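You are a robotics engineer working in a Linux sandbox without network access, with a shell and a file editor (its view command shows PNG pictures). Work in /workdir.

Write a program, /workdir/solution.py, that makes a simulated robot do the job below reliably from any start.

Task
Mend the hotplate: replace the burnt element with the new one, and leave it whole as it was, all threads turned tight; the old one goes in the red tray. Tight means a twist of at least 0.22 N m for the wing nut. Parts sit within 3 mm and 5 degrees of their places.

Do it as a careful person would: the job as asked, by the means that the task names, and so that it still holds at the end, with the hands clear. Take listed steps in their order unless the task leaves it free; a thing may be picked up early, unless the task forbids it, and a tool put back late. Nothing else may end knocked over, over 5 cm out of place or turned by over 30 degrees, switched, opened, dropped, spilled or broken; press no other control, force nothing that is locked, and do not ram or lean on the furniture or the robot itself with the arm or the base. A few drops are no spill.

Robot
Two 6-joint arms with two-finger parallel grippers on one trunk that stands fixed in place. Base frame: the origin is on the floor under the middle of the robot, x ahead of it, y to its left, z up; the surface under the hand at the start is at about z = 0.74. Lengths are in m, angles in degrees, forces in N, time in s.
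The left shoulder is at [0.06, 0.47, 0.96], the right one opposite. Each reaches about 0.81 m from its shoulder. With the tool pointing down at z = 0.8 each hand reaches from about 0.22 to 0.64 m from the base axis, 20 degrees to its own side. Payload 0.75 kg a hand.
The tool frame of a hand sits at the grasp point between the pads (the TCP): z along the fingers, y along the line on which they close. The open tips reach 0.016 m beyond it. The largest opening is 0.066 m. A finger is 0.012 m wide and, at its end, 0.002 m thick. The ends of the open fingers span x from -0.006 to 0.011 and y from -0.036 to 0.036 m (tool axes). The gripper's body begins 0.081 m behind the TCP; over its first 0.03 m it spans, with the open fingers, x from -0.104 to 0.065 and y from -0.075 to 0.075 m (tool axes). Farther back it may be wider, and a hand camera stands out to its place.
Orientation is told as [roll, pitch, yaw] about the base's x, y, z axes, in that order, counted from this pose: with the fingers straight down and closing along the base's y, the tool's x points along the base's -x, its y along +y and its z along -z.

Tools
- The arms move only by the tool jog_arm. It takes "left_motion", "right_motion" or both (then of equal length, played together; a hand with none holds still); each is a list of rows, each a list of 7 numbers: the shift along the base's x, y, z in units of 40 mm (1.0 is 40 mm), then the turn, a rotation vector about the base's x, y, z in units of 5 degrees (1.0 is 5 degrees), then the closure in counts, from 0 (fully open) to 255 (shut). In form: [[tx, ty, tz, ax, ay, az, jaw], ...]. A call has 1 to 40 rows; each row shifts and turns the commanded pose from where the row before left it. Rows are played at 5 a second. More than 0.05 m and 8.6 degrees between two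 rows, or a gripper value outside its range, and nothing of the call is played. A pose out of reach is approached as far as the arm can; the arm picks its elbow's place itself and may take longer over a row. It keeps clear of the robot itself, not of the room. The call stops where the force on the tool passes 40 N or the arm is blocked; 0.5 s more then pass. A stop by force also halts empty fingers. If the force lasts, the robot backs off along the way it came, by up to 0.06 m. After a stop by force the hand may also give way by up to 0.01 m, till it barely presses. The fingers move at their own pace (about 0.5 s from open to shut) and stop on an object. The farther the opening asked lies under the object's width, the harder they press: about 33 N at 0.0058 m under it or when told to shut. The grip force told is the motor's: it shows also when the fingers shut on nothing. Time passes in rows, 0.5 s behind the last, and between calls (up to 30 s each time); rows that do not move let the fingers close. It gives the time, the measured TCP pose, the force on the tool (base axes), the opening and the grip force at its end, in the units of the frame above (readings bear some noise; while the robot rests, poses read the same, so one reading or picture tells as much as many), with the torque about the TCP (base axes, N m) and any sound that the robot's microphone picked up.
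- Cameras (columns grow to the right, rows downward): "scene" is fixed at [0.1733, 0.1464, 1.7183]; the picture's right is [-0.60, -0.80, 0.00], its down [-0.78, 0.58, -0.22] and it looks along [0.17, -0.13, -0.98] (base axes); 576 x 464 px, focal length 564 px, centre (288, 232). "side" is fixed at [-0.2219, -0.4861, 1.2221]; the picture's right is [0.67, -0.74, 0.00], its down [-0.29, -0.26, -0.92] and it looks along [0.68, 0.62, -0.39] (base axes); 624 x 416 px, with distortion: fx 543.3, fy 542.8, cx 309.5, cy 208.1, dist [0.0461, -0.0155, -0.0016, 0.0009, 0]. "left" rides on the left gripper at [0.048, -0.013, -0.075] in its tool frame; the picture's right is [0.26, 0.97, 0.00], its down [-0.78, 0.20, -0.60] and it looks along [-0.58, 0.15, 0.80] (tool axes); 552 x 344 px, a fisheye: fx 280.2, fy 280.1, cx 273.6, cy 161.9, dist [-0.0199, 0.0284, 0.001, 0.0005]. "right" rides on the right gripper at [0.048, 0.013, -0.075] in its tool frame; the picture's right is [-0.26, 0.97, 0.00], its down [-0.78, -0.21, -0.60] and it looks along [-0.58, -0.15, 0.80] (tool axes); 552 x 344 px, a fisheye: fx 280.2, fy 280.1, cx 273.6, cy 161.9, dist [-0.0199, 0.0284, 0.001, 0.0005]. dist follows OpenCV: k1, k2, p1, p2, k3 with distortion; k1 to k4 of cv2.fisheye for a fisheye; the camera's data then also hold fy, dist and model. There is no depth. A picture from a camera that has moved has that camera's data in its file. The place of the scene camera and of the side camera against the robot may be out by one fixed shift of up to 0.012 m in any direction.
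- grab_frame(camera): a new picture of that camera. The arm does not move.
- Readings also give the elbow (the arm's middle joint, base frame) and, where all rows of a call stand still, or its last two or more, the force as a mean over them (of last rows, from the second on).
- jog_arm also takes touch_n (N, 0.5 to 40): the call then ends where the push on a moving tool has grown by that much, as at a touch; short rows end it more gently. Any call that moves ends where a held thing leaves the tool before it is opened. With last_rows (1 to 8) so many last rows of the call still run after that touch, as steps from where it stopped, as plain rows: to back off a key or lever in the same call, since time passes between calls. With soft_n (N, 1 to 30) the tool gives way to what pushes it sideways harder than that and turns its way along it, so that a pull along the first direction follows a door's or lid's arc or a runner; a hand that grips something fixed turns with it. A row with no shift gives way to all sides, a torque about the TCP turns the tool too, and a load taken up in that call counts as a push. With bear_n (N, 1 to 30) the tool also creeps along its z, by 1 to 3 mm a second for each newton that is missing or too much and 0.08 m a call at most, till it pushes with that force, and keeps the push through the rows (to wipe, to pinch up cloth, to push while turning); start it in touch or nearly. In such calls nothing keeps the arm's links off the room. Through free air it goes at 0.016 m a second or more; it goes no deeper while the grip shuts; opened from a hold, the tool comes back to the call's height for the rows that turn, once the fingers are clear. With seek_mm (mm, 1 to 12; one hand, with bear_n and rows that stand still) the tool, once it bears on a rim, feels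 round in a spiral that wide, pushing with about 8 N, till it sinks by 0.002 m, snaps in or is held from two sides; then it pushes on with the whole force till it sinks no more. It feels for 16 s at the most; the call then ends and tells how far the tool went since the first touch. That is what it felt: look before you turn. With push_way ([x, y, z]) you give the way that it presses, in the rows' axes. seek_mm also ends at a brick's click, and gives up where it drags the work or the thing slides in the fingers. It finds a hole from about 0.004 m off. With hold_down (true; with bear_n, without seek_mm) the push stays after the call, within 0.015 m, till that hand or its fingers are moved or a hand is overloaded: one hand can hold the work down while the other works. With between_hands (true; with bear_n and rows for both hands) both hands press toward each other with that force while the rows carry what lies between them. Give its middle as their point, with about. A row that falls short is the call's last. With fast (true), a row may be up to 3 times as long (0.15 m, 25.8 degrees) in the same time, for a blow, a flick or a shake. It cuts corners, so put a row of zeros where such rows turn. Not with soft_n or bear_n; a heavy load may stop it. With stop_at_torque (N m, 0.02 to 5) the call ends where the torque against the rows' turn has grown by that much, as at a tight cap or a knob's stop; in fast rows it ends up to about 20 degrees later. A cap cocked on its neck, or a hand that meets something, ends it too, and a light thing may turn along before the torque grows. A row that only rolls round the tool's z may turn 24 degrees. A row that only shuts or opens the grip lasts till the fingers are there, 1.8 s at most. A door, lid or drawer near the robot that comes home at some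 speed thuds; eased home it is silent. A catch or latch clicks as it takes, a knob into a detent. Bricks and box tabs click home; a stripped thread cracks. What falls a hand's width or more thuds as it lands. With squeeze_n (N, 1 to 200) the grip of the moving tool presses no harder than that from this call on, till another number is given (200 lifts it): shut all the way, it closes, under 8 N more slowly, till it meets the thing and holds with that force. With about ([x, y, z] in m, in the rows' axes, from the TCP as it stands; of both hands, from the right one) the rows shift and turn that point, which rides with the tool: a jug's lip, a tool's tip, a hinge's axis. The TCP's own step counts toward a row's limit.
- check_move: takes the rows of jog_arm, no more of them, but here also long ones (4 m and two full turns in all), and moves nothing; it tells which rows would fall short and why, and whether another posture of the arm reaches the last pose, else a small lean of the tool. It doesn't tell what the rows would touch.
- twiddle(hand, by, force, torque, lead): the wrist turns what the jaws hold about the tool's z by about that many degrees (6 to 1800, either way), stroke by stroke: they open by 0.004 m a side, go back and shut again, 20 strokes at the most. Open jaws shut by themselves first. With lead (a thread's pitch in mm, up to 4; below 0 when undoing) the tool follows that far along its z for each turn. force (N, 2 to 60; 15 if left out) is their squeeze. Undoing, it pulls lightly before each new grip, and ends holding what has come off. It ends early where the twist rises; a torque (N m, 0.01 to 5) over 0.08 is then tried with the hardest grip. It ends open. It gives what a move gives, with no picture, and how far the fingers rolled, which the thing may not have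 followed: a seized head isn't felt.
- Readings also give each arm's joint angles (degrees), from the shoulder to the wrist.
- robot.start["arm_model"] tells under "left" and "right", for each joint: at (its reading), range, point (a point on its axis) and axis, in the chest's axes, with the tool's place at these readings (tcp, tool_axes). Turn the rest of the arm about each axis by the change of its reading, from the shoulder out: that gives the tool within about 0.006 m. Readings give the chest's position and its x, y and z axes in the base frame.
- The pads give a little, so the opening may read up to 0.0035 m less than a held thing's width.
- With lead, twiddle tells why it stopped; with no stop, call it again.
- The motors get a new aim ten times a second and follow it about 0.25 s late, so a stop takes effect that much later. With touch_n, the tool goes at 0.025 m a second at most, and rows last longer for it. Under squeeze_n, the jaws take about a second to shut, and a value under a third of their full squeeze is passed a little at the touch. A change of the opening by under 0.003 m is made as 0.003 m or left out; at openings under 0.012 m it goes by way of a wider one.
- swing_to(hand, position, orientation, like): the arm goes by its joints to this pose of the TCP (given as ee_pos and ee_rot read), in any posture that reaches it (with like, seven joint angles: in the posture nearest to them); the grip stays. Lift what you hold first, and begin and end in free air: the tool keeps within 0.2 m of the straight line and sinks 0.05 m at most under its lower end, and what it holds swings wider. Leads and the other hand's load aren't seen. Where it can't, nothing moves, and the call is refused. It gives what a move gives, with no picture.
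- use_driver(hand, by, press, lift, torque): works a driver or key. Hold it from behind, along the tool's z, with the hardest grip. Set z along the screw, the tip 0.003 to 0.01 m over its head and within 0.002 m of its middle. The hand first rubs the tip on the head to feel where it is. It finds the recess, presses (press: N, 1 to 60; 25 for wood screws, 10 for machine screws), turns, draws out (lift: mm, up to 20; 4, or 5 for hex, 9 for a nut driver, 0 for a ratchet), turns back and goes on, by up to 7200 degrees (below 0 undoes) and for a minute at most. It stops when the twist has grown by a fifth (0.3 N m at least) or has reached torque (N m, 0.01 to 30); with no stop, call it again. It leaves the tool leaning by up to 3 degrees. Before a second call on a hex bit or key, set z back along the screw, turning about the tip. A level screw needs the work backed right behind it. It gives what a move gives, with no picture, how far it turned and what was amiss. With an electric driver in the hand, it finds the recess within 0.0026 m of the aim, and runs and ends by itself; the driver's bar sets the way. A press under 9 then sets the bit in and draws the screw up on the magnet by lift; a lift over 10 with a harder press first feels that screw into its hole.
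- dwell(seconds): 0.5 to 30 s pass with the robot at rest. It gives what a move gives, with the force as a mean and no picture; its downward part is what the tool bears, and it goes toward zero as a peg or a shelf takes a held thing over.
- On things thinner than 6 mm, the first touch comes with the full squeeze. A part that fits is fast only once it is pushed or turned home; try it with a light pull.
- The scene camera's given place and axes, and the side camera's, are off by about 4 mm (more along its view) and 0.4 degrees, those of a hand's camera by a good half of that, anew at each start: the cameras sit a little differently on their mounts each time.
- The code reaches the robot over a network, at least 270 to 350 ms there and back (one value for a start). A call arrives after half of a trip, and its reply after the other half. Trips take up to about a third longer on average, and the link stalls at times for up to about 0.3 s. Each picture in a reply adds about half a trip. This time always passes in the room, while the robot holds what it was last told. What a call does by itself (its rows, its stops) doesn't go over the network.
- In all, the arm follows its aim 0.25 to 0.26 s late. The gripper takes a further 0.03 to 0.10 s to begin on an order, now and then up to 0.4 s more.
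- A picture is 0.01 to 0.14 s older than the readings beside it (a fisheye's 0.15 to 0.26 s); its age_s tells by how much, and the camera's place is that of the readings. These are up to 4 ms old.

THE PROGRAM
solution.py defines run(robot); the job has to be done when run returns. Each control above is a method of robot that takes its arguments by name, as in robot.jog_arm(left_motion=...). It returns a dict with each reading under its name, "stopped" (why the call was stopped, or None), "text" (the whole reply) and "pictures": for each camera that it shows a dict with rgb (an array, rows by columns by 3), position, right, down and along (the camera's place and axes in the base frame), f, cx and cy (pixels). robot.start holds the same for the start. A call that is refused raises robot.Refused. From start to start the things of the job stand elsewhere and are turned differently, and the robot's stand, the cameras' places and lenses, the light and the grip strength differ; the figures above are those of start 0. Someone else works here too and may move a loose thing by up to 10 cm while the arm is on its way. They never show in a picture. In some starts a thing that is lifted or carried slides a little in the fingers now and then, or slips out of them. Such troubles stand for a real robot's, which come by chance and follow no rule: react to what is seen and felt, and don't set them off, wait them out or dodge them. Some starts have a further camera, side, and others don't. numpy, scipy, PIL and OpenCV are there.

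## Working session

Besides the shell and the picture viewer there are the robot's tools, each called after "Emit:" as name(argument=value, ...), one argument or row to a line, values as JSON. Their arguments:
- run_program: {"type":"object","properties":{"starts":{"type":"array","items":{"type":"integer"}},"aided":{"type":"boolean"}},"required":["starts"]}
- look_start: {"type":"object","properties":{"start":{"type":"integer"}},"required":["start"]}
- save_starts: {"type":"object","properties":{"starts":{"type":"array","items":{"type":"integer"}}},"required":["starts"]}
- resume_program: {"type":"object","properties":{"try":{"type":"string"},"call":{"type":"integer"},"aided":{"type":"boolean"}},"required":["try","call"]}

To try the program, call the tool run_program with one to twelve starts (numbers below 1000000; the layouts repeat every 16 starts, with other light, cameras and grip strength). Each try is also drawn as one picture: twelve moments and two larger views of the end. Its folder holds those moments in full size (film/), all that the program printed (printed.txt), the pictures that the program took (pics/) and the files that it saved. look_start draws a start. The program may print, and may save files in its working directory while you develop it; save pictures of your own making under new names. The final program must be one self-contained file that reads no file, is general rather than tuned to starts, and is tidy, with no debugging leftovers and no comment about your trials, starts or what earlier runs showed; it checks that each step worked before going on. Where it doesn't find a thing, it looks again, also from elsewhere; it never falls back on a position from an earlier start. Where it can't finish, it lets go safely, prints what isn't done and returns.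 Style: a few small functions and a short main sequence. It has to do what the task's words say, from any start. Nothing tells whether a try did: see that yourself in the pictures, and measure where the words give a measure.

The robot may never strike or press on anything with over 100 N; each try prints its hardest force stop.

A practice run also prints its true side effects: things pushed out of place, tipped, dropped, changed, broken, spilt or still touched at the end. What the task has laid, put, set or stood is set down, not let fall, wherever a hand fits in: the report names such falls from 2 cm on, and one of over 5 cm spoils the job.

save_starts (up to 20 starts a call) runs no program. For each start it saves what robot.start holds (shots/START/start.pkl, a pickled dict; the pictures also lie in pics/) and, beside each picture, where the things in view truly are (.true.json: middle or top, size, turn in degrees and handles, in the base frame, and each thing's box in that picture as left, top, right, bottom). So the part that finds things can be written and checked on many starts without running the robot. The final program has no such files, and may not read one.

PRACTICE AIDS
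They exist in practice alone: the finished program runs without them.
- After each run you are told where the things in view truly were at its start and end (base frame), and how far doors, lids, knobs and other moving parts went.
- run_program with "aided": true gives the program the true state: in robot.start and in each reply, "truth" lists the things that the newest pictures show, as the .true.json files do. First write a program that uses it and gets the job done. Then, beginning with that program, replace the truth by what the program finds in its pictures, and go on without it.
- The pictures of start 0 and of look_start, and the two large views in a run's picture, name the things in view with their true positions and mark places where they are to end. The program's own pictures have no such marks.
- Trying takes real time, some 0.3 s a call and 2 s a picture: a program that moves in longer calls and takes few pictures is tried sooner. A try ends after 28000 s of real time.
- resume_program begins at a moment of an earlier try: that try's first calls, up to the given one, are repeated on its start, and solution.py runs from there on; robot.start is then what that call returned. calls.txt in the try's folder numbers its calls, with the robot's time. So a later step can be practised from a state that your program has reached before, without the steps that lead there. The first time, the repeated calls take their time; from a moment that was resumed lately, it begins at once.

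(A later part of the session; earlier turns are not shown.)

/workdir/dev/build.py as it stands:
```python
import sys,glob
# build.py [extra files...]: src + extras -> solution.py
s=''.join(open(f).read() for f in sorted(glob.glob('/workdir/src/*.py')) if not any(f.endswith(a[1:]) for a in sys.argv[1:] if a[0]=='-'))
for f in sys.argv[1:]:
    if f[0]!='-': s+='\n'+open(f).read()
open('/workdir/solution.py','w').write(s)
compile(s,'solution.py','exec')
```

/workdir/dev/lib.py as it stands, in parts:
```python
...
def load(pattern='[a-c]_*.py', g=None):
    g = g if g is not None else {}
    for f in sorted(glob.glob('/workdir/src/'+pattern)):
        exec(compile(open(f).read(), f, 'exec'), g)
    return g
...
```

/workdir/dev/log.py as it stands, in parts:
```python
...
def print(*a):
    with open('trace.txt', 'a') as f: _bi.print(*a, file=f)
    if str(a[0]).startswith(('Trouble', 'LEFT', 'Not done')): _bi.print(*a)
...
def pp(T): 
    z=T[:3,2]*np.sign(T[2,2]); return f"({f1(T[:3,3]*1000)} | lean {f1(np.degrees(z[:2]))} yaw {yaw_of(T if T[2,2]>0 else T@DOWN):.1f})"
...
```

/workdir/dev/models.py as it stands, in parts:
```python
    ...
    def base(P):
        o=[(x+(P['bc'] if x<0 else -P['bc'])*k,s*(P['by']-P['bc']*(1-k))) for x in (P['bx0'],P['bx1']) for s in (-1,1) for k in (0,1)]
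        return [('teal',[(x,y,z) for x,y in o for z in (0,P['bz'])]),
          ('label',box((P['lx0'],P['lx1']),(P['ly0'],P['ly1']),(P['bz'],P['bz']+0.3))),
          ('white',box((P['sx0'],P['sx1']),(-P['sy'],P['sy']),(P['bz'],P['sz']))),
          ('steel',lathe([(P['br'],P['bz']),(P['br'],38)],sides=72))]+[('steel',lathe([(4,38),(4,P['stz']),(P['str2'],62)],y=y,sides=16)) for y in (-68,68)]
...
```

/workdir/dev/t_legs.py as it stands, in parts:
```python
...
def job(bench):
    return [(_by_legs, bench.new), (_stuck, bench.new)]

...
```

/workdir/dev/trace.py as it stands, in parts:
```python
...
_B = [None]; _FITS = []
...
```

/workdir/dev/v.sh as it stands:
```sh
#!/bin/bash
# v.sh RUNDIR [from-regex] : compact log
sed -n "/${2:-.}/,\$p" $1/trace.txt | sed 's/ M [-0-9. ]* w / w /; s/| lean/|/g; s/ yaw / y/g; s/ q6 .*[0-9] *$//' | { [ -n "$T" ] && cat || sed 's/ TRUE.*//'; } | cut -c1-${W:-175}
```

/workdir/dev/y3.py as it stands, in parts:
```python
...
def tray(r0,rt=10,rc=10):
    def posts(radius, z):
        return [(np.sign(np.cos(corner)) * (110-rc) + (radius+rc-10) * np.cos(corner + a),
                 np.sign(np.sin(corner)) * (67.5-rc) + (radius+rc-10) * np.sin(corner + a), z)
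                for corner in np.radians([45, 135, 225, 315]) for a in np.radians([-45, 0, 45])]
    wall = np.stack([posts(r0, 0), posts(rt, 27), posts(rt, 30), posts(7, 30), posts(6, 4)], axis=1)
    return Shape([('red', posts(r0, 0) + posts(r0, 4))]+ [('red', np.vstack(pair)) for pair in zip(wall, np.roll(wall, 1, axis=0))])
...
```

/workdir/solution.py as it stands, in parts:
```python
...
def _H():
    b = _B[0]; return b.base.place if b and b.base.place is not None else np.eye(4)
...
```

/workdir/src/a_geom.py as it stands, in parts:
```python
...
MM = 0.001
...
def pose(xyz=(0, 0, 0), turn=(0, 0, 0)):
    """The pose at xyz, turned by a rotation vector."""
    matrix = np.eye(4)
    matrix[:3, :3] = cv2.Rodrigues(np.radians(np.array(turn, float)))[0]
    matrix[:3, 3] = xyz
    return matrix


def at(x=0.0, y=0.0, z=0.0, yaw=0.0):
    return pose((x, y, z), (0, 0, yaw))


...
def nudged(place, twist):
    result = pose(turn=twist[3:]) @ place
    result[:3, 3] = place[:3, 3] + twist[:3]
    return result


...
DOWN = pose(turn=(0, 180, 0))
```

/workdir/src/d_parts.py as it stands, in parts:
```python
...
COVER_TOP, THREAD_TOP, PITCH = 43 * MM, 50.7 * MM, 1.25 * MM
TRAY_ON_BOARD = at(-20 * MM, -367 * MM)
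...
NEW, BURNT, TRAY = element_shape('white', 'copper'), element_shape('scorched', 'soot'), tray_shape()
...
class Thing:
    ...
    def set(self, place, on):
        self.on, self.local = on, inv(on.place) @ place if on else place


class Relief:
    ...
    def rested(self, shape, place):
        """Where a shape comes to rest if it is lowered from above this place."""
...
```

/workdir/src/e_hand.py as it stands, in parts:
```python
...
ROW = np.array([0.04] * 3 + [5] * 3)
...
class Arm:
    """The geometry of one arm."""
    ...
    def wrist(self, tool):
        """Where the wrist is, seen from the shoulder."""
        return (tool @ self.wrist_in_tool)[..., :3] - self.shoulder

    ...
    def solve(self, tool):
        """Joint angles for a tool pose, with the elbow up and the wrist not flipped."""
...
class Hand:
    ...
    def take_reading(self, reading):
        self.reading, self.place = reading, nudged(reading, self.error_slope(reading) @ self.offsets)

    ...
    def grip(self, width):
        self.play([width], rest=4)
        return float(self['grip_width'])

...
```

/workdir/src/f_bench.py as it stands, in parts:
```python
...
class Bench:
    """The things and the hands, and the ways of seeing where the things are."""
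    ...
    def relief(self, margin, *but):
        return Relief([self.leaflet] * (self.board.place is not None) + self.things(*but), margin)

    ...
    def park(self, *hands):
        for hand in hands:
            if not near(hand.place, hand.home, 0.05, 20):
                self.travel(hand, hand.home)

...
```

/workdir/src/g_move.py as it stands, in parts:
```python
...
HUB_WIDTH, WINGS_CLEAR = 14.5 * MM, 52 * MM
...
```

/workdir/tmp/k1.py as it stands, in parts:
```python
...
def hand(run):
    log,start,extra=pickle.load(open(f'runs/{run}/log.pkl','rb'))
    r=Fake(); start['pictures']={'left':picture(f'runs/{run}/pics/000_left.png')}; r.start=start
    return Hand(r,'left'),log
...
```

Emit:
run_program(
  starts=[0,5,9,15],
  aided=true,
)

```text
start 0: the program ran to its end; ended at 205 s after 102 calls; force stops 0; side effects: none; picture: runs/030_start0/film.png
truly, at the start (base frame, m): new element middle [0.373, -0.037, 0.774], turned -80.0 degrees; plate cover middle [0.39, 0.18, 0.808], turned -90.0 degrees; wing nut middle [0.39, 0.248, 0.806], turned -90.0 degrees; wing nut middle [0.39, 0.112, 0.806], turned -90.0 degrees; burnt element middle [0.359, 0.18, 0.788], turned -90.0 degrees; hot tray top [0.37, -0.187, 0.756], turned -90.0 degrees; hotplate middle [0.37, 0.18, 0.783], turned -90.0 degrees; repair board middle [0.35, 0.18, 0.754], turned -90.0 degrees; red tray middle [0.37, -0.187, 0.767], turned -90.0 degrees; hotplate leaflet middle [0.648, 0.064, 0.873], turned -91.0 degrees
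truly, at the end (base frame, m): new element middle [0.284, -0.012, 0.764], turned 134.0 degrees; plate cover middle [0.39, 0.18, 0.808], turned -90.0 degrees; wing nut middle [0.39, 0.248, 0.806], turned -90.0 degrees; wing nut middle [0.39, 0.112, 0.806], turned -90.0 degrees; burnt element middle [0.359, 0.18, 0.788], turned -90.0 degrees; hot tray top [0.37, -0.187, 0.756], turned -90.0 degrees; hotplate middle [0.37, 0.18, 0.783], turned -90.0 degrees; repair board middle [0.35, 0.18, 0.754], turned -90.0 degrees; red tray middle [0.37, -0.187, 0.767], turned -90.0 degrees
Trouble: test: cannot put.
Trouble: test: cannot put.
Trouble: test: cannot put.
Trouble: test: cannot put.
LEFT UNDONE [('_stuck', 'new element')] real 224s cpu 19s

start 5: the program ran to its end; ended at 191 s after 108 calls; force stops 0; side effects: none; picture: runs/030_start5/film.png
truly, at the start (base frame, m): new element middle [0.333, -0.061, 0.764], turned -7.0 degrees; plate cover middle [0.44, 0.13, 0.808], turned -90.0 degrees; wing nut middle [0.44, 0.198, 0.806], turned -90.0 degrees; wing nut middle [0.44, 0.062, 0.806], turned -90.0 degrees; burnt element middle [0.409, 0.13, 0.788], turned -90.0 degrees; hot tray top [0.42, -0.237, 0.756], turned -90.0 degrees; hotplate middle [0.42, 0.13, 0.783], turned -90.0 degrees; repair board middle [0.4, 0.13, 0.754], turned -90.0 degrees; red tray middle [0.42, -0.237, 0.767], turned -90.0 degrees
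truly, at the end (base frame, m): new element middle [0.283, -0.127, 0.764], turned -14.0 degrees; plate cover middle [0.44, 0.13, 0.808], turned -90.0 degrees; wing nut middle [0.44, 0.198, 0.806], turned -90.0 degrees; wing nut middle [0.44, 0.062, 0.806], turned -90.0 degrees; burnt element middle [0.409, 0.13, 0.788], turned -90.0 degrees; hot tray top [0.42, -0.237, 0.756], turned -90.0 degrees; red tray middle [0.42, -0.237, 0.767], turned -90.0 degrees; hotplate middle [0.42, 0.13, 0.783], turned -90.0 degrees; repair board middle [0.4, 0.13, 0.754], turned -90.0 degrees
Trouble: test: cannot put.
Trouble: test: cannot put.
Trouble: test: cannot put.
Trouble: test: cannot put.
LEFT UNDONE [('_stuck', 'new element')] real 191s cpu 16s

start 9: the program ran to its end; ended at 162 s after 87 calls; force stops 0; side effects: none; picture: runs/030_start9/film.png
truly, at the start (base frame, m): new element middle [0.439, -0.14, 0.774], turned -90.0 degrees; plate cover middle [0.44, 0.08, 0.808], turned -90.0 degrees; wing nut middle [0.44, 0.148, 0.806], turned -90.0 degrees; wing nut middle [0.44, 0.012, 0.806], turned -90.0 degrees; burnt element middle [0.409, 0.08, 0.788], turned -90.0 degrees; hot tray top [0.42, -0.287, 0.756], turned -90.0 degrees; hotplate middle [0.42, 0.08, 0.783], turned -90.0 degrees; repair board middle [0.4, 0.08, 0.754], turned -90.0 degrees; red tray middle [0.42, -0.287, 0.767], turned -90.0 degrees
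truly, at the end (base frame, m): new element middle [0.313, -0.114, 0.764], turned -16.0 degrees; plate cover middle [0.44, 0.08, 0.808], turned -90.0 degrees; wing nut middle [0.44, 0.148, 0.806], turned -90.0 degrees; wing nut middle [0.44, 0.012, 0.806], turned -90.0 degrees; burnt element middle [0.409, 0.08, 0.788], turned -90.0 degrees; hot tray top [0.42, -0.287, 0.756], turned -90.0 degrees; red tray middle [0.42, -0.287, 0.767], turned -90.0 degrees; hotplate middle [0.42, 0.08, 0.783], turned -90.0 degrees; repair board middle [0.4, 0.08, 0.754], turned -90.0 degrees
Trouble: test: cannot put.
Trouble: test: cannot put.
Trouble: test: cannot put.
Trouble: test: cannot put.
LEFT UNDONE [('_stuck', 'new element')] real 166s cpu 17s

start 15: the program ran to its end; ended at 196 s after 90 calls; force stops 0; side effects: none; picture: runs/030_start15/film.png
truly, at the start (base frame, m): new element middle [0.342, -0.097, 0.772], turned -94.0 degrees; plate cover middle [0.44, 0.13, 0.808], turned -90.0 degrees; wing nut middle [0.44, 0.198, 0.806], turned -90.0 degrees; wing nut middle [0.44, 0.062, 0.806], turned -90.0 degrees; burnt element middle [0.409, 0.13, 0.788], turned -90.0 degrees; hot tray top [0.42, -0.237, 0.756], turned -90.0 degrees; red tray middle [0.42, -0.237, 0.767], turned -90.0 degrees; hotplate middle [0.42, 0.13, 0.783], turned -90.0 degrees; repair board middle [0.4, 0.13, 0.754], turned -90.0 degrees; hotplate leaflet middle [0.697, 0.055, 0.873], turned -89.0 degrees
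truly, at the end (base frame, m): new element middle [0.303, -0.061, 0.764], turned -15.0 degrees; plate cover middle [0.44, 0.13, 0.808], turned -90.0 degrees; wing nut middle [0.44, 0.198, 0.806], turned -90.0 degrees; wing nut middle [0.44, 0.062, 0.806], turned -90.0 degrees; burnt element middle [0.409, 0.13, 0.788], turned -90.0 degrees; hot tray top [0.42, -0.237, 0.756], turned -90.0 degrees; red tray middle [0.42, -0.237, 0.767], turned -90.0 degrees; hotplate middle [0.42, 0.13, 0.783], turned -90.0 degrees; repair board middle [0.4, 0.13, 0.754], turned -90.0 degrees
Trouble: test: cannot put.
Trouble: test: cannot put.
Trouble: test: cannot put.
Trouble: test: cannot put.
LEFT UNDONE [('_stuck', 'new element')] real 195s cpu 20s
```

```bash
cd /workdir && python3 dev/build.py && md5sum solution.py && awk '{ if (length>120) print NR": too long" }' solution.py; grep -c "truth\|_H()\|checkpoint" solution.py
```

```text
e3e04ae326609144b72fa62ae246e98a  solution.py
0
```

Emit:
run_program(
  starts=[320,321,322,323,324,325,326,327,328,329,330,331],
)

```text
start 320: the program ran to its end; ended at 1441 s after 769 calls; force stops 0; side effects: none; picture: runs/031_start320/film.png
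truly, at the start (base frame, m): new element middle [0.373, -0.037, 0.774], turned -80.0 degrees; plate cover middle [0.39, 0.18, 0.808], turned -90.0 degrees; wing nut middle [0.39, 0.248, 0.806], turned -90.0 degrees; wing nut middle [0.39, 0.112, 0.806], turned -90.0 degrees; burnt element middle [0.359, 0.18, 0.788], turned -90.0 degrees; hot tray top [0.37, -0.187, 0.756], turned -90.0 degrees; red tray middle [0.37, -0.187, 0.767], turned -90.0 degrees; hotplate middle [0.37, 0.18, 0.783], turned -90.0 degrees; repair board middle [0.35, 0.18, 0.754], turned -90.0 degrees; hotplate leaflet middle [0.648, 0.064, 0.873], turned -91.0 degrees
truly, at the end (base frame, m): new element middle [0.359, 0.18, 0.788], turned -90.0 degrees; plate cover middle [0.391, 0.18, 0.808], turned -90.0 degrees; wing nut middle [0.39, 0.248, 0.806], turned -127.0 degrees; wing nut middle [0.39, 0.112, 0.806], turned -128.0 degrees; burnt element middle [0.37, -0.186, 0.768], turned -90.0 degrees; hot tray top [0.37, -0.187, 0.756], turned -90.0 degrees; hotplate middle [0.37, 0.18, 0.783], turned -90.0 degrees; red tray middle [0.37, -0.187, 0.767], turned -90.0 degrees; repair board middle [0.35, 0.18, 0.754], turned -90.0 degrees
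Trouble: the left camera does not see the right wing nut.

start 321: the program ran to its end; ended at 1434 s after 759 calls; force stops 0; side effects: none; picture: runs/031_start321/film.png
truly, at the start (base frame, m): new element middle [0.389, -0.09, 0.774], turned -90.0 degrees; plate cover middle [0.39, 0.13, 0.808], turned -90.0 degrees; wing nut middle [0.39, 0.198, 0.806], turned -90.0 degrees; wing nut middle [0.39, 0.062, 0.806], turned -90.0 degrees; burnt element middle [0.359, 0.13, 0.788], turned -90.0 degrees; hot tray top [0.37, -0.237, 0.756], turned -90.0 degrees; hotplate middle [0.37, 0.13, 0.783], turned -90.0 degrees; repair board middle [0.35, 0.13, 0.754], turned -90.0 degrees; red tray middle [0.37, -0.237, 0.767], turned -90.0 degrees; hotplate leaflet middle [0.677, 0.076, 0.873], turned -94.0 degrees
truly, at the end (base frame, m): new element middle [0.359, 0.13, 0.788], turned -90.0 degrees; plate cover middle [0.39, 0.129, 0.808], turned -90.0 degrees; wing nut middle [0.39, 0.198, 0.806], turned -173.0 degrees; wing nut middle [0.39, 0.062, 0.806], turned -129.0 degrees; burnt element middle [0.371, -0.236, 0.768], turned -90.0 degrees; hot tray top [0.37, -0.237, 0.756], turned -90.0 degrees; red tray middle [0.37, -0.237, 0.767], turned -90.0 degrees; hotplate middle [0.37, 0.13, 0.783], turned -90.0 degrees; repair board middle [0.35, 0.13, 0.754], turned -90.0 degrees

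start 322: the program ran to its end; ended at 1384 s after 761 calls; force stops 0; side effects: none; picture: runs/031_start322/film.png
truly, at the start (base frame, m): new element middle [0.355, 0.017, 0.774], turned -74.0 degrees; plate cover middle [0.39, 0.23, 0.808], turned -90.0 degrees; wing nut middle [0.39, 0.298, 0.806], turned -90.0 degrees; wing nut middle [0.39, 0.162, 0.806], turned -90.0 degrees; burnt element middle [0.359, 0.23, 0.788], turned -90.0 degrees; hot tray top [0.37, -0.137, 0.756], turned -90.0 degrees; red tray middle [0.37, -0.137, 0.767], turned -90.0 degrees; hotplate middle [0.37, 0.23, 0.783], turned -90.0 degrees; repair board middle [0.35, 0.23, 0.754], turned -90.0 degrees; hotplate leaflet middle [0.667, 0.219, 0.873], turned -91.0 degrees
truly, at the end (base frame, m): new element middle [0.359, 0.23, 0.788], turned -91.0 degrees; plate cover middle [0.391, 0.23, 0.808], turned -90.0 degrees; wing nut middle [0.391, 0.299, 0.806], turned -132.0 degrees; wing nut middle [0.39, 0.163, 0.806], turned -123.0 degrees; burnt element middle [0.369, -0.135, 0.768], turned -90.0 degrees; hot tray top [0.37, -0.137, 0.756], turned -90.0 degrees; hotplate middle [0.37, 0.231, 0.783], turned -90.0 degrees; repair board middle [0.35, 0.23, 0.754], turned -90.0 degrees; red tray middle [0.37, -0.137, 0.767], turned -90.0 degrees

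start 323: the program ran to its end; ended at 1587 s after 846 calls; force stops 0; side effects: none; picture: runs/031_start323/film.png
truly, at the start (base frame, m): new element middle [0.389, -0.04, 0.774], turned -90.0 degrees; plate cover middle [0.39, 0.18, 0.808], turned -90.0 degrees; wing nut middle [0.39, 0.248, 0.806], turned -90.0 degrees; wing nut middle [0.39, 0.112, 0.806], turned -90.0 degrees; burnt element middle [0.359, 0.18, 0.788], turned -90.0 degrees; hot tray top [0.37, -0.187, 0.756], turned -90.0 degrees; red tray middle [0.37, -0.187, 0.767], turned -90.0 degrees; hotplate middle [0.37, 0.18, 0.783], turned -90.0 degrees; repair board middle [0.35, 0.18, 0.754], turned -90.0 degrees; hotplate leaflet middle [0.66, 0.099, 0.873], turned -92.0 degrees
truly, at the end (base frame, m): new element middle [0.358, 0.181, 0.788], turned -90.0 degrees; plate cover middle [0.39, 0.18, 0.808], turned -90.0 degrees; wing nut middle [0.389, 0.249, 0.806], turned -150.0 degrees; wing nut middle [0.389, 0.113, 0.806], turned -134.0 degrees; burnt element middle [0.37, -0.186, 0.768], turned -90.0 degrees; hot tray top [0.37, -0.187, 0.756], turned -90.0 degrees; red tray middle [0.37, -0.187, 0.767], turned -90.0 degrees; hotplate middle [0.369, 0.181, 0.783], turned -90.0 degrees; repair board middle [0.35, 0.18, 0.754], turned -90.0 degrees

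start 324: the program ran to its end; ended at 1543 s after 804 calls; force stops 0; side effects: none; picture: runs/031_start324/film.png
truly, at the start (base frame, m): new element middle [0.389, -0.09, 0.774], turned -90.0 degrees; plate cover middle [0.39, 0.13, 0.808], turned -90.0 degrees; wing nut middle [0.39, 0.198, 0.806], turned -90.0 degrees; wing nut middle [0.39, 0.062, 0.806], turned -90.0 degrees; burnt element middle [0.359, 0.13, 0.788], turned -90.0 degrees; hot tray top [0.37, -0.237, 0.756], turned -90.0 degrees; hotplate middle [0.37, 0.13, 0.783], turned -90.0 degrees; repair board middle [0.35, 0.13, 0.754], turned -90.0 degrees; red tray middle [0.37, -0.237, 0.767], turned -90.0 degrees; hotplate leaflet middle [0.67, 0.124, 0.873], turned -93.0 degrees
truly, at the end (base frame, m): new element middle [0.357, 0.132, 0.788], turned -90.0 degrees; plate cover middle [0.388, 0.133, 0.808], turned -90.0 degrees; wing nut middle [0.388, 0.2, 0.806], turned 175.0 degrees; wing nut middle [0.388, 0.064, 0.806], turned -110.0 degrees; burnt element middle [0.371, -0.235, 0.768], turned -90.0 degrees; hot tray top [0.37, -0.236, 0.756], turned -90.0 degrees; red tray middle [0.37, -0.236, 0.767], turned -90.0 degrees; hotplate middle [0.368, 0.132, 0.783], turned -90.0 degrees; repair board middle [0.35, 0.131, 0.754], turned -90.0 degrees

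start 325: the program ran to its end; ended at 1598 s after 856 calls; force stops 0; side effects: none; picture: runs/031_start325/film.png
truly, at the start (base frame, m): new element middle [0.333, -0.061, 0.764], turned -7.0 degrees; plate cover middle [0.44, 0.13, 0.808], turned -90.0 degrees; wing nut middle [0.44, 0.198, 0.806], turned -90.0 degrees; wing nut middle [0.44, 0.062, 0.806], turned -90.0 degrees; burnt element middle [0.409, 0.13, 0.788], turned -90.0 degrees; hot tray top [0.42, -0.237, 0.756], turned -90.0 degrees; hotplate middle [0.42, 0.13, 0.783], turned -90.0 degrees; repair board middle [0.4, 0.13, 0.754], turned -90.0 degrees; red tray middle [0.42, -0.237, 0.767], turned -90.0 degrees; hotplate leaflet middle [0.721, 0.074, 0.873], turned -84.0 degrees
truly, at the end (base frame, m): new element middle [0.41, 0.129, 0.788], turned -90.0 degrees; plate cover middle [0.441, 0.129, 0.808], turned -90.0 degrees; wing nut middle [0.441, 0.198, 0.806], turned -132.0 degrees; wing nut middle [0.441, 0.062, 0.806], turned -142.0 degrees; burnt element middle [0.421, -0.237, 0.768], turned -90.0 degrees; hot tray top [0.421, -0.237, 0.756], turned -90.0 degrees; red tray middle [0.421, -0.237, 0.767], turned -90.0 degrees; hotplate middle [0.421, 0.13, 0.783], turned -90.0 degrees; repair board middle [0.401, 0.13, 0.754], turned -90.0 degrees

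start 326: the program ran to its end; ended at 1490 s after 799 calls; force stops 0; side effects: none; picture: runs/031_start326/film.png
truly, at the start (base frame, m): new element middle [0.471, -0.05, 0.771], turned 104.0 degrees; plate cover middle [0.44, 0.13, 0.808], turned -90.0 degrees; wing nut middle [0.44, 0.198, 0.806], turned -90.0 degrees; wing nut middle [0.44, 0.062, 0.806], turned -90.0 degrees; burnt element middle [0.409, 0.13, 0.788], turned -90.0 degrees; hot tray top [0.42, -0.237, 0.756], turned -90.0 degrees; hotplate middle [0.42, 0.13, 0.783], turned -90.0 degrees; red tray middle [0.42, -0.237, 0.767], turned -90.0 degrees; repair board middle [0.4, 0.13, 0.754], turned -90.0 degrees; hotplate leaflet middle [0.711, 0.135, 0.873], turned -87.0 degrees
truly, at the end (base frame, m): new element middle [0.409, 0.13, 0.788], turned -90.0 degrees; plate cover middle [0.441, 0.13, 0.808], turned -90.0 degrees; wing nut middle [0.44, 0.198, 0.806], turned -131.0 degrees; wing nut middle [0.44, 0.062, 0.806], turned -125.0 degrees; burnt element middle [0.421, -0.235, 0.768], turned -90.0 degrees; hot tray top [0.42, -0.237, 0.756], turned -90.0 degrees; red tray middle [0.42, -0.237, 0.767], turned -90.0 degrees; hotplate middle [0.42, 0.13, 0.783], turned -90.0 degrees; repair board middle [0.4, 0.13, 0.754], turned -90.0 degrees

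start 327: the program ran to its end; ended at 1475 s after 815 calls; force stops 0; side effects: none; picture: runs/031_start327/film.png
truly, at the start (base frame, m): new element middle [0.387, -0.053, 0.771], turned -78.0 degrees; plate cover middle [0.39, 0.13, 0.808], turned -90.0 degrees; wing nut middle [0.39, 0.198, 0.806], turned -90.0 degrees; wing nut middle [0.39, 0.062, 0.806], turned -90.0 degrees; burnt element middle [0.359, 0.13, 0.788], turned -90.0 degrees; hot tray top [0.37, -0.237, 0.756], turned -90.0 degrees; hotplate middle [0.37, 0.13, 0.783], turned -90.0 degrees; red tray middle [0.37, -0.237, 0.767], turned -90.0 degrees; repair board middle [0.35, 0.13, 0.754], turned -90.0 degrees; hotplate leaflet middle [0.647, 0.114, 0.873], turned -96.0 degrees
truly, at the end (base frame, m): new element middle [0.359, 0.13, 0.788], turned -90.0 degrees; plate cover middle [0.39, 0.129, 0.808], turned -90.0 degrees; wing nut middle [0.39, 0.198, 0.806], turned -172.0 degrees; wing nut middle [0.39, 0.062, 0.806], turned -143.0 degrees; burnt element middle [0.369, -0.237, 0.768], turned -90.0 degrees; hot tray top [0.37, -0.237, 0.756], turned -90.0 degrees; red tray middle [0.37, -0.237, 0.767], turned -90.0 degrees; hotplate middle [0.37, 0.13, 0.783], turned -90.0 degrees; repair board middle [0.35, 0.13, 0.754], turned -90.0 degrees

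start 328: the program ran to its end; ended at 1504 s after 805 calls; force stops 0; side effects: none; picture: runs/031_start328/film.png
truly, at the start (base frame, m): new element middle [0.496, 0.011, 0.77], turned -86.0 degrees; plate cover middle [0.49, 0.18, 0.808], turned -90.0 degrees; wing nut middle [0.49, 0.248, 0.806], turned -90.0 degrees; wing nut middle [0.49, 0.112, 0.806], turned -90.0 degrees; burnt element middle [0.459, 0.18, 0.788], turned -90.0 degrees; hot tray top [0.47, -0.187, 0.756], turned -90.0 degrees; hotplate middle [0.47, 0.18, 0.783], turned -90.0 degrees; red tray middle [0.47, -0.187, 0.767], turned -90.0 degrees; repair board middle [0.45, 0.18, 0.754], turned -90.0 degrees; hotplate leaflet middle [0.767, 0.13, 0.873], turned -102.0 degrees
truly, at the end (base frame, m): new element middle [0.46, 0.18, 0.788], turned -90.0 degrees; plate cover middle [0.491, 0.18, 0.808], turned -90.0 degrees; wing nut middle [0.491, 0.248, 0.806], turned -115.0 degrees; wing nut middle [0.491, 0.112, 0.806], turned -139.0 degrees; burnt element middle [0.468, -0.187, 0.768], turned -90.0 degrees; hot tray top [0.471, -0.187, 0.756], turned -90.0 degrees; repair board middle [0.451, 0.18, 0.754], turned -90.0 degrees; hotplate middle [0.471, 0.18, 0.783], turned -90.0 degrees; red tray middle [0.471, -0.187, 0.767], turned -90.0 degrees

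start 329: the program ran to its end; ended at 418 s after 208 calls; force stops 0; side effects: none; picture: runs/031_start329/film.png
truly, at the start (base frame, m): new element middle [0.439, -0.14, 0.774], turned -90.0 degrees; plate cover middle [0.44, 0.08, 0.808], turned -90.0 degrees; wing nut middle [0.44, 0.148, 0.806], turned -90.0 degrees; wing nut middle [0.44, 0.012, 0.806], turned -90.0 degrees; burnt element middle [0.409, 0.08, 0.788], turned -90.0 degrees; hot tray top [0.42, -0.287, 0.756], turned -90.0 degrees; red tray middle [0.42, -0.287, 0.767], turned -90.0 degrees; hotplate middle [0.42, 0.08, 0.783], turned -90.0 degrees; repair board middle [0.4, 0.08, 0.754], turned -90.0 degrees
truly, at the end (base frame, m): new element middle [0.439, -0.14, 0.774], turned -90.0 degrees; plate cover middle [0.439, 0.081, 0.808], turned -90.0 degrees; wing nut middle [0.431, 0.293, 0.763], turned -88.0 degrees; wing nut middle [0.44, 0.013, 0.806], turned -90.0 degrees; burnt element middle [0.408, 0.08, 0.788], turned -90.0 degrees; hot tray top [0.42, -0.287, 0.756], turned -90.0 degrees; red tray middle [0.42, -0.287, 0.767], turned -90.0 degrees
Trouble: a pose is out of reach.
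Trouble: a pose is out of reach.
Trouble: a pose is out of reach.
Trouble: a pose is out of reach.
Trouble: a pose is out of reach.
Trouble: a pose is out of reach.
Trouble: a pose is out of reach.
Trouble: a pose is out of reach.
Not done: take off the right wing nut.
Not done: take off the cover.
Not done: take out the burnt element.
Not done: put in the new element.
Not done: discard the burnt element.
Not done: put in the cover.
Not done: screw on the left wing nut.
Not done: screw on the right wing nut.
Not done: check on the burnt element.

start 330: the program ran to its end; ended at 1573 s after 816 calls; force stops 0; side effects: none; picture: runs/031_start330/film.png
truly, at the start (base frame, m): new element middle [0.353, -0.092, 0.77], turned -77.0 degrees; plate cover middle [0.44, 0.08, 0.808], turned -90.0 degrees; wing nut middle [0.44, 0.148, 0.806], turned -90.0 degrees; wing nut middle [0.44, 0.012, 0.806], turned -90.0 degrees; burnt element middle [0.409, 0.08, 0.788], turned -90.0 degrees; hot tray top [0.42, -0.287, 0.756], turned -90.0 degrees; hotplate middle [0.42, 0.08, 0.783], turned -90.0 degrees; repair board middle [0.4, 0.08, 0.754], turned -90.0 degrees; red tray middle [0.42, -0.287, 0.767], turned -90.0 degrees; hotplate leaflet middle [0.688, -0.023, 0.873], turned -89.0 degrees
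truly, at the end (base frame, m): new element middle [0.409, 0.08, 0.788], turned -90.0 degrees; plate cover middle [0.44, 0.08, 0.808], turned -90.0 degrees; wing nut middle [0.44, 0.148, 0.806], turned -175.0 degrees; wing nut middle [0.44, 0.012, 0.806], turned 8.0 degrees; burnt element middle [0.425, -0.287, 0.768], turned -90.0 degrees; hot tray top [0.42, -0.287, 0.756], turned -90.0 degrees; red tray middle [0.42, -0.287, 0.767], turned -90.0 degrees; hotplate middle [0.42, 0.08, 0.783], turned -90.0 degrees; repair board middle [0.4, 0.08, 0.754], turned -90.0 degrees

start 331: the program ran to its end; ended at 1400 s after 737 calls; force stops 0; side effects: none; picture: runs/031_start331/film.png
truly, at the start (base frame, m): new element middle [0.389, -0.19, 0.774], turned -90.0 degrees; plate cover middle [0.39, 0.03, 0.808], turned -90.0 degrees; wing nut middle [0.39, 0.098, 0.806], turned -90.0 degrees; wing nut middle [0.39, -0.038, 0.806], turned -90.0 degrees; burnt element middle [0.359, 0.03, 0.788], turned -90.0 degrees; hot tray top [0.37, -0.337, 0.756], turned -90.0 degrees; hotplate middle [0.37, 0.03, 0.783], turned -90.0 degrees; repair board middle [0.35, 0.03, 0.754], turned -90.0 degrees; hotplate leaflet middle [0.662, -0.021, 0.873], turned -93.0 degrees; red tray middle [0.37, -0.337, 0.767], turned -90.0 degrees
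truly, at the end (base frame, m): new element middle [0.359, 0.03, 0.788], turned -90.0 degrees; plate cover middle [0.39, 0.029, 0.808], turned -90.0 degrees; wing nut middle [0.39, 0.098, 0.806], turned -129.0 degrees; wing nut middle [0.39, -0.038, 0.806], turned 54.0 degrees; burnt element middle [0.37, -0.336, 0.768], turned -90.0 degrees; hot tray top [0.37, -0.337, 0.756], turned -90.0 degrees; red tray middle [0.37, -0.337, 0.767], turned -90.0 degrees; green tray middle [0.58, 0.692, 0.76], turned -90.0 degrees
```

```bash
cd /workdir && cat > dev/t_tb.py <<'E'

import traceback as _tb
def _solve(self, tool, _f=Arm.solve):
    try: return _f(self, tool)
    except Trouble:
        st = [f.name for f in _tb.extract_stack() if not f.name.startswith(('_', '<'))]
        if 'manages' not in st:
            h = [h for h in _B[0].hands if h.arm is self][0]
            print('  UNSOLVED', st[-6:], 'wrist', round(float(np.linalg.norm((tool @ self.wrist_in_tool)[:3] - self.points[1])), 4), 'full', np.linalg.norm(self.points[[2, 4]] - self.points[[1, 2]], axis=1).sum().round(4), 'offsets', h.offsets.round(4).tolist(), pp(tool))
        raise
Arm.solve = _solve
UPTO = 2
E
python3 dev/build.py dev/log.py dev/trace.py dev/t_tb.py
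```

```text
(no output)
```

Emit:
run_program(
  starts=[329],
  aided=true,
)

```text
start 329: the program ran to its end; ended at 375 s after 192 calls; force stops 0; side effects: none; picture: runs/032_start329/film.png
truly, at the start (base frame, m): new element middle [0.439, -0.14, 0.774], turned -90.0 degrees; plate cover middle [0.44, 0.08, 0.808], turned -90.0 degrees; wing nut middle [0.44, 0.148, 0.806], turned -90.0 degrees; wing nut middle [0.44, 0.012, 0.806], turned -90.0 degrees; burnt element middle [0.409, 0.08, 0.788], turned -90.0 degrees; hot tray top [0.42, -0.287, 0.756], turned -90.0 degrees; red tray middle [0.42, -0.287, 0.767], turned -90.0 degrees; hotplate middle [0.42, 0.08, 0.783], turned -90.0 degrees; repair board middle [0.4, 0.08, 0.754], turned -90.0 degrees
truly, at the end (base frame, m): new element middle [0.439, -0.14, 0.774], turned -90.0 degrees; plate cover middle [0.439, 0.081, 0.808], turned -90.0 degrees; wing nut middle [0.434, 0.292, 0.763], turned -89.0 degrees; wing nut middle [0.44, 0.013, 0.806], turned -90.0 degrees; burnt element middle [0.408, 0.08, 0.788], turned -90.0 degrees; hot tray top [0.42, -0.287, 0.756], turned -90.0 degrees; hotplate middle [0.419, 0.08, 0.783], turned -90.0 degrees; repair board middle [0.4, 0.08, 0.754], turned -90.0 degrees; red tray middle [0.42, -0.287, 0.767], turned -90.0 degrees; hotplate leaflet middle [0.72, 0.038, 0.873], turned -81.0 degrees
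Trouble: a pose is out of reach.
Trouble: a pose is out of reach.
Trouble: a pose is out of reach.
Trouble: a pose is out of reach.
Trouble: a pose is out of reach.
Trouble: a pose is out of reach.
Trouble: a pose is out of reach.
Trouble: a pose is out of reach.
Trouble: a pose is out of reach.
Trouble: a pose is out of reach.
Trouble: a pose is out of reach.
LEFT UNDONE [('take_off', 'right wing nut')] real 379s cpu 14s
```

```bash
cd /workdir && grep -E "UNSOLVED" runs/032_start329/trace.txt | cut -c1-330 | head -5; W=170 dev/v.sh runs/032_start329 "== take_off right" | head -24
```

```text
  UNSOLVED ['travel', 'g', 'go', 'reading_for', 'error_slope', 'slope'] wrist 0.6065 full 0.6059 offsets [1.4805, 0.37, -0.6308, -2.7447, 2.2865, -0.0797, 0.014, -0.0146, -0.0008] (442.5 -3.9 856.7 | lean -1.9 2.3 yaw -51.3)
  UNSOLVED ['attempt', 'take_off', 'unscrew', 'reach_for', 'travel', 'line'] wrist 0.6092 full 0.6059 offsets [1.3288, 0.0642, -0.3844, -2.7206, 2.2361, 0.1678, 0.0132, -0.0157, -0.0022] (442.9 -4.0 849.8 | lean -1.3 1.6 yaw -51.1)
  UNSOLVED ['attempt', 'take_off', 'unscrew', 'reach_for', 'travel', 'line'] wrist 0.6091 full 0.6059 offsets [1.3136, -0.0398, -0.2418, -2.7425, 2.194, 0.1054, 0.013, -0.0161, -0.0026] (442.8 -4.0 849.8 | lean -1.3 1.6 yaw -51.1)
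  UNSOLVED ['attempt', 'take_off', 'unscrew', 'reach_for', 'travel', 'line'] wrist 0.6091 full 0.6059 offsets [1.2625, -0.0874, -0.2293, -2.7892, 2.2271, 0.104, 0.0126, -0.0167, -0.0029] (442.7 -4.1 849.8 | lean -1.3 1.6 yaw -51.0)
  UNSOLVED ['attempt', 'take_off', 'unscrew', 'reach_for', 'travel', 'line'] wrist 0.6091 full 0.6059 offsets [1.2718, -0.1032, -0.233, -2.7736, 2.244, 0.0573, 0.0124, -0.0164, -0.0033] (442.8 -4.0 849.8 | lean -1.3 1.6 yaw -51.0)
== take_off right wing nut  real 313s cpu 10s
[276.3 #144] left go miss 0.5 -0.5 2.0 0.1 0.3 -0.1 (-29.2 -16.4 190.3 | -0.3 0.1 y-50.7) F -11.4 14.0 -3.7 w 66.0
     #145 loc left hotplate 0.95/428/n1 d -1.2 0.8 0.4 -0.2 -0.1 -0.1
     #145 find right wing nut True 0.92/130/n1 d 0.0 0.0 0.0 0.0 0.0 0.2 at (0.0 -68.0 43.0 | 0.0 0.0 y0.2) on hotplate
  UNSOLVED ['travel', 'g', 'go', 'reading_for', 'error_slope', 'slope'] wrist 0.6065 full 0.6059 offsets [1.4805, 0.37, -0.6308, -2.7447, 2.2865, -0.0797, 0.014, -0.0146,
Trouble: a pose is out of reach.
[283.3 #148] left go miss -0.3 -0.0 -2.5 -0.0 0.4 -0.1 (-30.7 -15.8 224.1 | -0.6 0.2 y-50.9) F -6.1 6.4 -4.2 w 51.7
[287.8 #149] left go miss -1.3 0.1 0.3 -0.1 -0.1 -0.4 (-173.4 386.9 189.7 | 0.1 -0.1 y0.6) F 9.1 -0.7 1.8 w 51.7
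     #150 find hotplate True 0.88/570/n1 d -0.6 0.5 0.0 0.0 0.0 0.4 at (442.7 64.0 752.0 | 0.0 0.0 y0.2) on None
     #150 find tray True 0.86/491/n1 d -0.1 0.1 0.0 0.0 0.0 0.1 at (-22.6 -368.1 0.0 | 0.0 0.0 y-0.2) on None
     #150 find board True 0.81/226/n1 d -1.7 -0.8 0.0 0.0 0.0 0.3 at (1.6 1.1 0.0 | 0.0 0.0 y-0.1) on None
     #150 find new element True 0.82/803/n1 d -0.8 0.2 0.2 0.2 0.7 0.2 at (31.1 -219.2 -15.1 | 0.3 0.2 y-0.5) on None
     #150 find left wing nut True 0.91/141/n1 d -1.3 2.6 -0.2 -1.1 2.0 1.3 at (-3.2 212.8 0.5 | 2.5 1.6 y1.2) on None
     #150 find right wing nut True 0.94/144/n1 d 0.0 0.0 0.0 0.0 0.0 0.9 at (-0.0 -68.0 43.0 | 0.0 0.0 y1.1) on hotplate
[294.7 #152] left go miss -0.1 -1.3 1.3 0.0 0.2 0.0 (-52.4 65.3 198.7 | -0.2 0.0 y-46.9) F -10.2 9.9 -3.1 w 66.0
     #153 loc left hotplate 0.87/565/n1 d -0.7 0.3 -0.1 -0.0 0.0 0.3
     #153 loc left hotplate 0.87/565/n1 d -0.3 -0.0 -0.0 -0.0 -0.0 0.1
[297.7 #154] left go miss 0.1 -1.1 0.5 -0.0 0.3 -0.0 (-24.0 -20.3 191.8 | -0.3 -0.0 y-51.2) F -12.5 14.3 -3.9 w 66.0
     #155 loc left hotplate 0.95/421/n1 d 0.3 -0.1 -0.0 -0.1 -0.1 -0.0
     #155 find right wing nut True 0.90/133/n1 d 0.0 0.0 -0.0 0.0 0.0 -0.7 at (-0.0 -68.0 43.0 | 0.0 0.0 y0.4) on hotplate
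  UNSOLVED ['attempt', 'take_off', 'unscrew', 'reach_for', 'travel', 'line'] wrist 0.6092 full 0.6059 offsets [1.3288, 0.0642, -0.3844, -2.7206, 2.2361, 0.1678, 0.0132, -
Trouble: a pose is out of reach.
[304.4 #158] left go miss -0.5 -0.6 3.5 -0.1 0.1 0.0 (-23.6 -20.9 218.9 | -0.6 0.0 y-51.5) F -11.0 12.4 -6.3 w 51.7
[308.9 #159] left go miss -3.6 0.6 0.8 -0.1 0.3 -0.2 (-168.0 387.0 189.2 | -0.3 -0.1 y0.0) F 9.5 0.2 1.6 w 51.7
```

```bash
cd /workdir && cat > dev/mock.py <<'E'
# mock.py SEED N [layouts]: the whole job on a purely kinematic robot with random calibration errors; perception is stubbed
import sys,time,traceback; sys.path.insert(0,'/workdir/dev')
from lib import *
import numpy as np, json, pickle
g=load('*.py'); globals().update(g)
Arm.lag=lambda self,tool,way: np.zeros(6)
class Fake:
    class Refused(Exception): pass
    def __init__(s,start):
        s.start=start; s.reply=dict(start); s.reply['stopped']=None; s.reply['text']=''; s.arms={k:Arm(start,k) for k in ('left','right')}
        s.cmd={k:a.rest for k,a in s.arms.items()}; s.shut=0.; s.notes={}
    def note(s,k,v): s.notes[k]=max(s.notes.get(k,-9),round(float(v),3))
    def tell(s,k):
        p=s.cmd[k]; s.reply=dict(s.reply); s.reply[k+'_ee_pos']=p[:3,3]; s.reply[k+'_ee_rot']=Rotation.from_matrix((p@DOWN)[:3,:3]).as_euler('xyz',degrees=True); s.reply[k+'_contact_force']=[0,0,0]
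        a=s.arms[k]; q=a.solve(p); over=np.maximum(a.limits[:,0]-q,q-a.limits[:,1])
        if over.max()>0: s.note(f'joint{over.argmax()}',over.max())
        if p[2,3]<.80 and .205+.045*abs(p[0,1])-p[0,3]-(p[2,3]-.77)/3>0: s.note('body',.205+.045*abs(p[0,1])-p[0,3]-(p[2,3]-.77)/3)
        return s.reply
    def jog_arm(s,left_motion=None,right_motion=None,**o):
        k='left' if left_motion else 'right'
        for r in left_motion or right_motion:
            t=np.array(r[:6])*ROW
            if np.linalg.norm(t[:3])>.05 or np.linalg.norm(t[3:])>24: s.note('row',np.linalg.norm(t[:3]))
            s.cmd[k]=nudged(s.cmd[k],t); w=np.linalg.norm(s.arms[k].wrist(s.cmd[k]))
            if w>.600: s.note('wrist',w)
        s.reply[k+'_grip_width']=s.shut if r[6]==255 else .066*(1-r[6]/255)
        return s.tell(k)
    def swing_to(s,hand,position,orientation,like):
        s.cmd[hand]=pose(position,Rotation.from_euler('xyz',orientation,degrees=True).as_rotvec(degrees=True))@DOWN; return s.tell(hand)
def look(b,hand,thing=None,onto=None):
    if not hand.located:
        hand.offsets=b.true[hand.side].copy(); hand.take_reading(hand.reading); hand.located=True
        if hasattr(hand.arm,'shift'): hand.arm.shift=hand.offsets[6:]
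        else: hand.arm.shoulder=hand.arm.points[1]+hand.offsets[6:]
Bench.look=look; Bench.survey=lambda b,w,closely=False: b.park(*b.hands)
_take,_half=g['take'],g['half_turn']
def take_(b,h,t,gr): b.robot.shut=gr.width; return _take(b,h,t,gr)
def half_(b,h,n,sense,*a,**k):
    b.robot.shut=HUB_WIDTH; r=_half(b,h,n,sense,*a,**k)
    if sense<0 and n.local[2,3]<COVER_TOP+MM: h.grip(0); return True
    return r
g['take'],g['half_turn'],g['tighten']=take_,half_,lambda h:True
layouts=eval(sys.argv[3]) if len(sys.argv)>3 else range(16); n=0
for rep in range(int(sys.argv[2])):
  for s in layouts:
    rng=np.random.default_rng([int(sys.argv[1]),rep,s]); r=Fake(pickle.load(open(f'shots/{s}/start.pkl','rb')))
    T={t['name']:t for t in json.load(open(f'shots/{s}/pics/000_scene.true.json'))['things']}
    a=rng.uniform(0,6.283); d=rng.uniform(.008,.022)*np.array([np.cos(a),np.sin(a)]); D=at(*d)
    b=Bench(r); c=T['repair board']['centre']; H=D@at(c[0]+.04,c[1],.752)
    b.true={k:np.r_[rng.normal(0,[1,.7,.7,3,1.7,1]),d+rng.normal(0,.005,2),rng.normal(0,.004)] for k in ('left','right')}
    b.base.set(H,None); b.board.set(H,None); b.tray.set(H@TRAY_ON_BOARD,None)
    e=T['new element']; p=D@at(*e['centre'][:2],.8,e['yaw']+90)@at(.031)
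    b.new.set(b.relief(0,b.new).rested(NEW,p),None); b.park(*b.hands); n+=1
    for step,th in job(b):
        try: step(b,th)
        except Trouble as e:
            print('TROUBLE layout',s,'rep',rep,step.__name__,th.name,e,[f.name for f in traceback.extract_tb(e.__traceback__)][-5:],{k:(v[6:8]*1000).round().tolist() for k,v in b.true.items()},flush=True); break
    if r.notes: print('layout',s,'rep',rep,r.notes,flush=True)
print('jobs',n)
E
time OMP_NUM_THREADS=1 timeout 500 python3 dev/mock.py 1 8 "[9,10]" 2>&1 | cut -c1-230
```

```text
TROUBLE layout 10 rep 1 take_off right wing nut a pose is out of reach ['unscrew', 'reach_for', 'travel', 'line', 'solve'] {'left': [25.0, -12.0], 'right': [14.0, -9.0]}
TROUBLE layout 10 rep 5 take_off right wing nut a pose is out of reach ['unscrew', 'reach_for', 'travel', 'line', 'solve'] {'left': [13.0, -17.0], 'right': [5.0, -14.0]}
jobs 16
real	2m31.406s
user	2m25.393s
sys	0m5.922s
```

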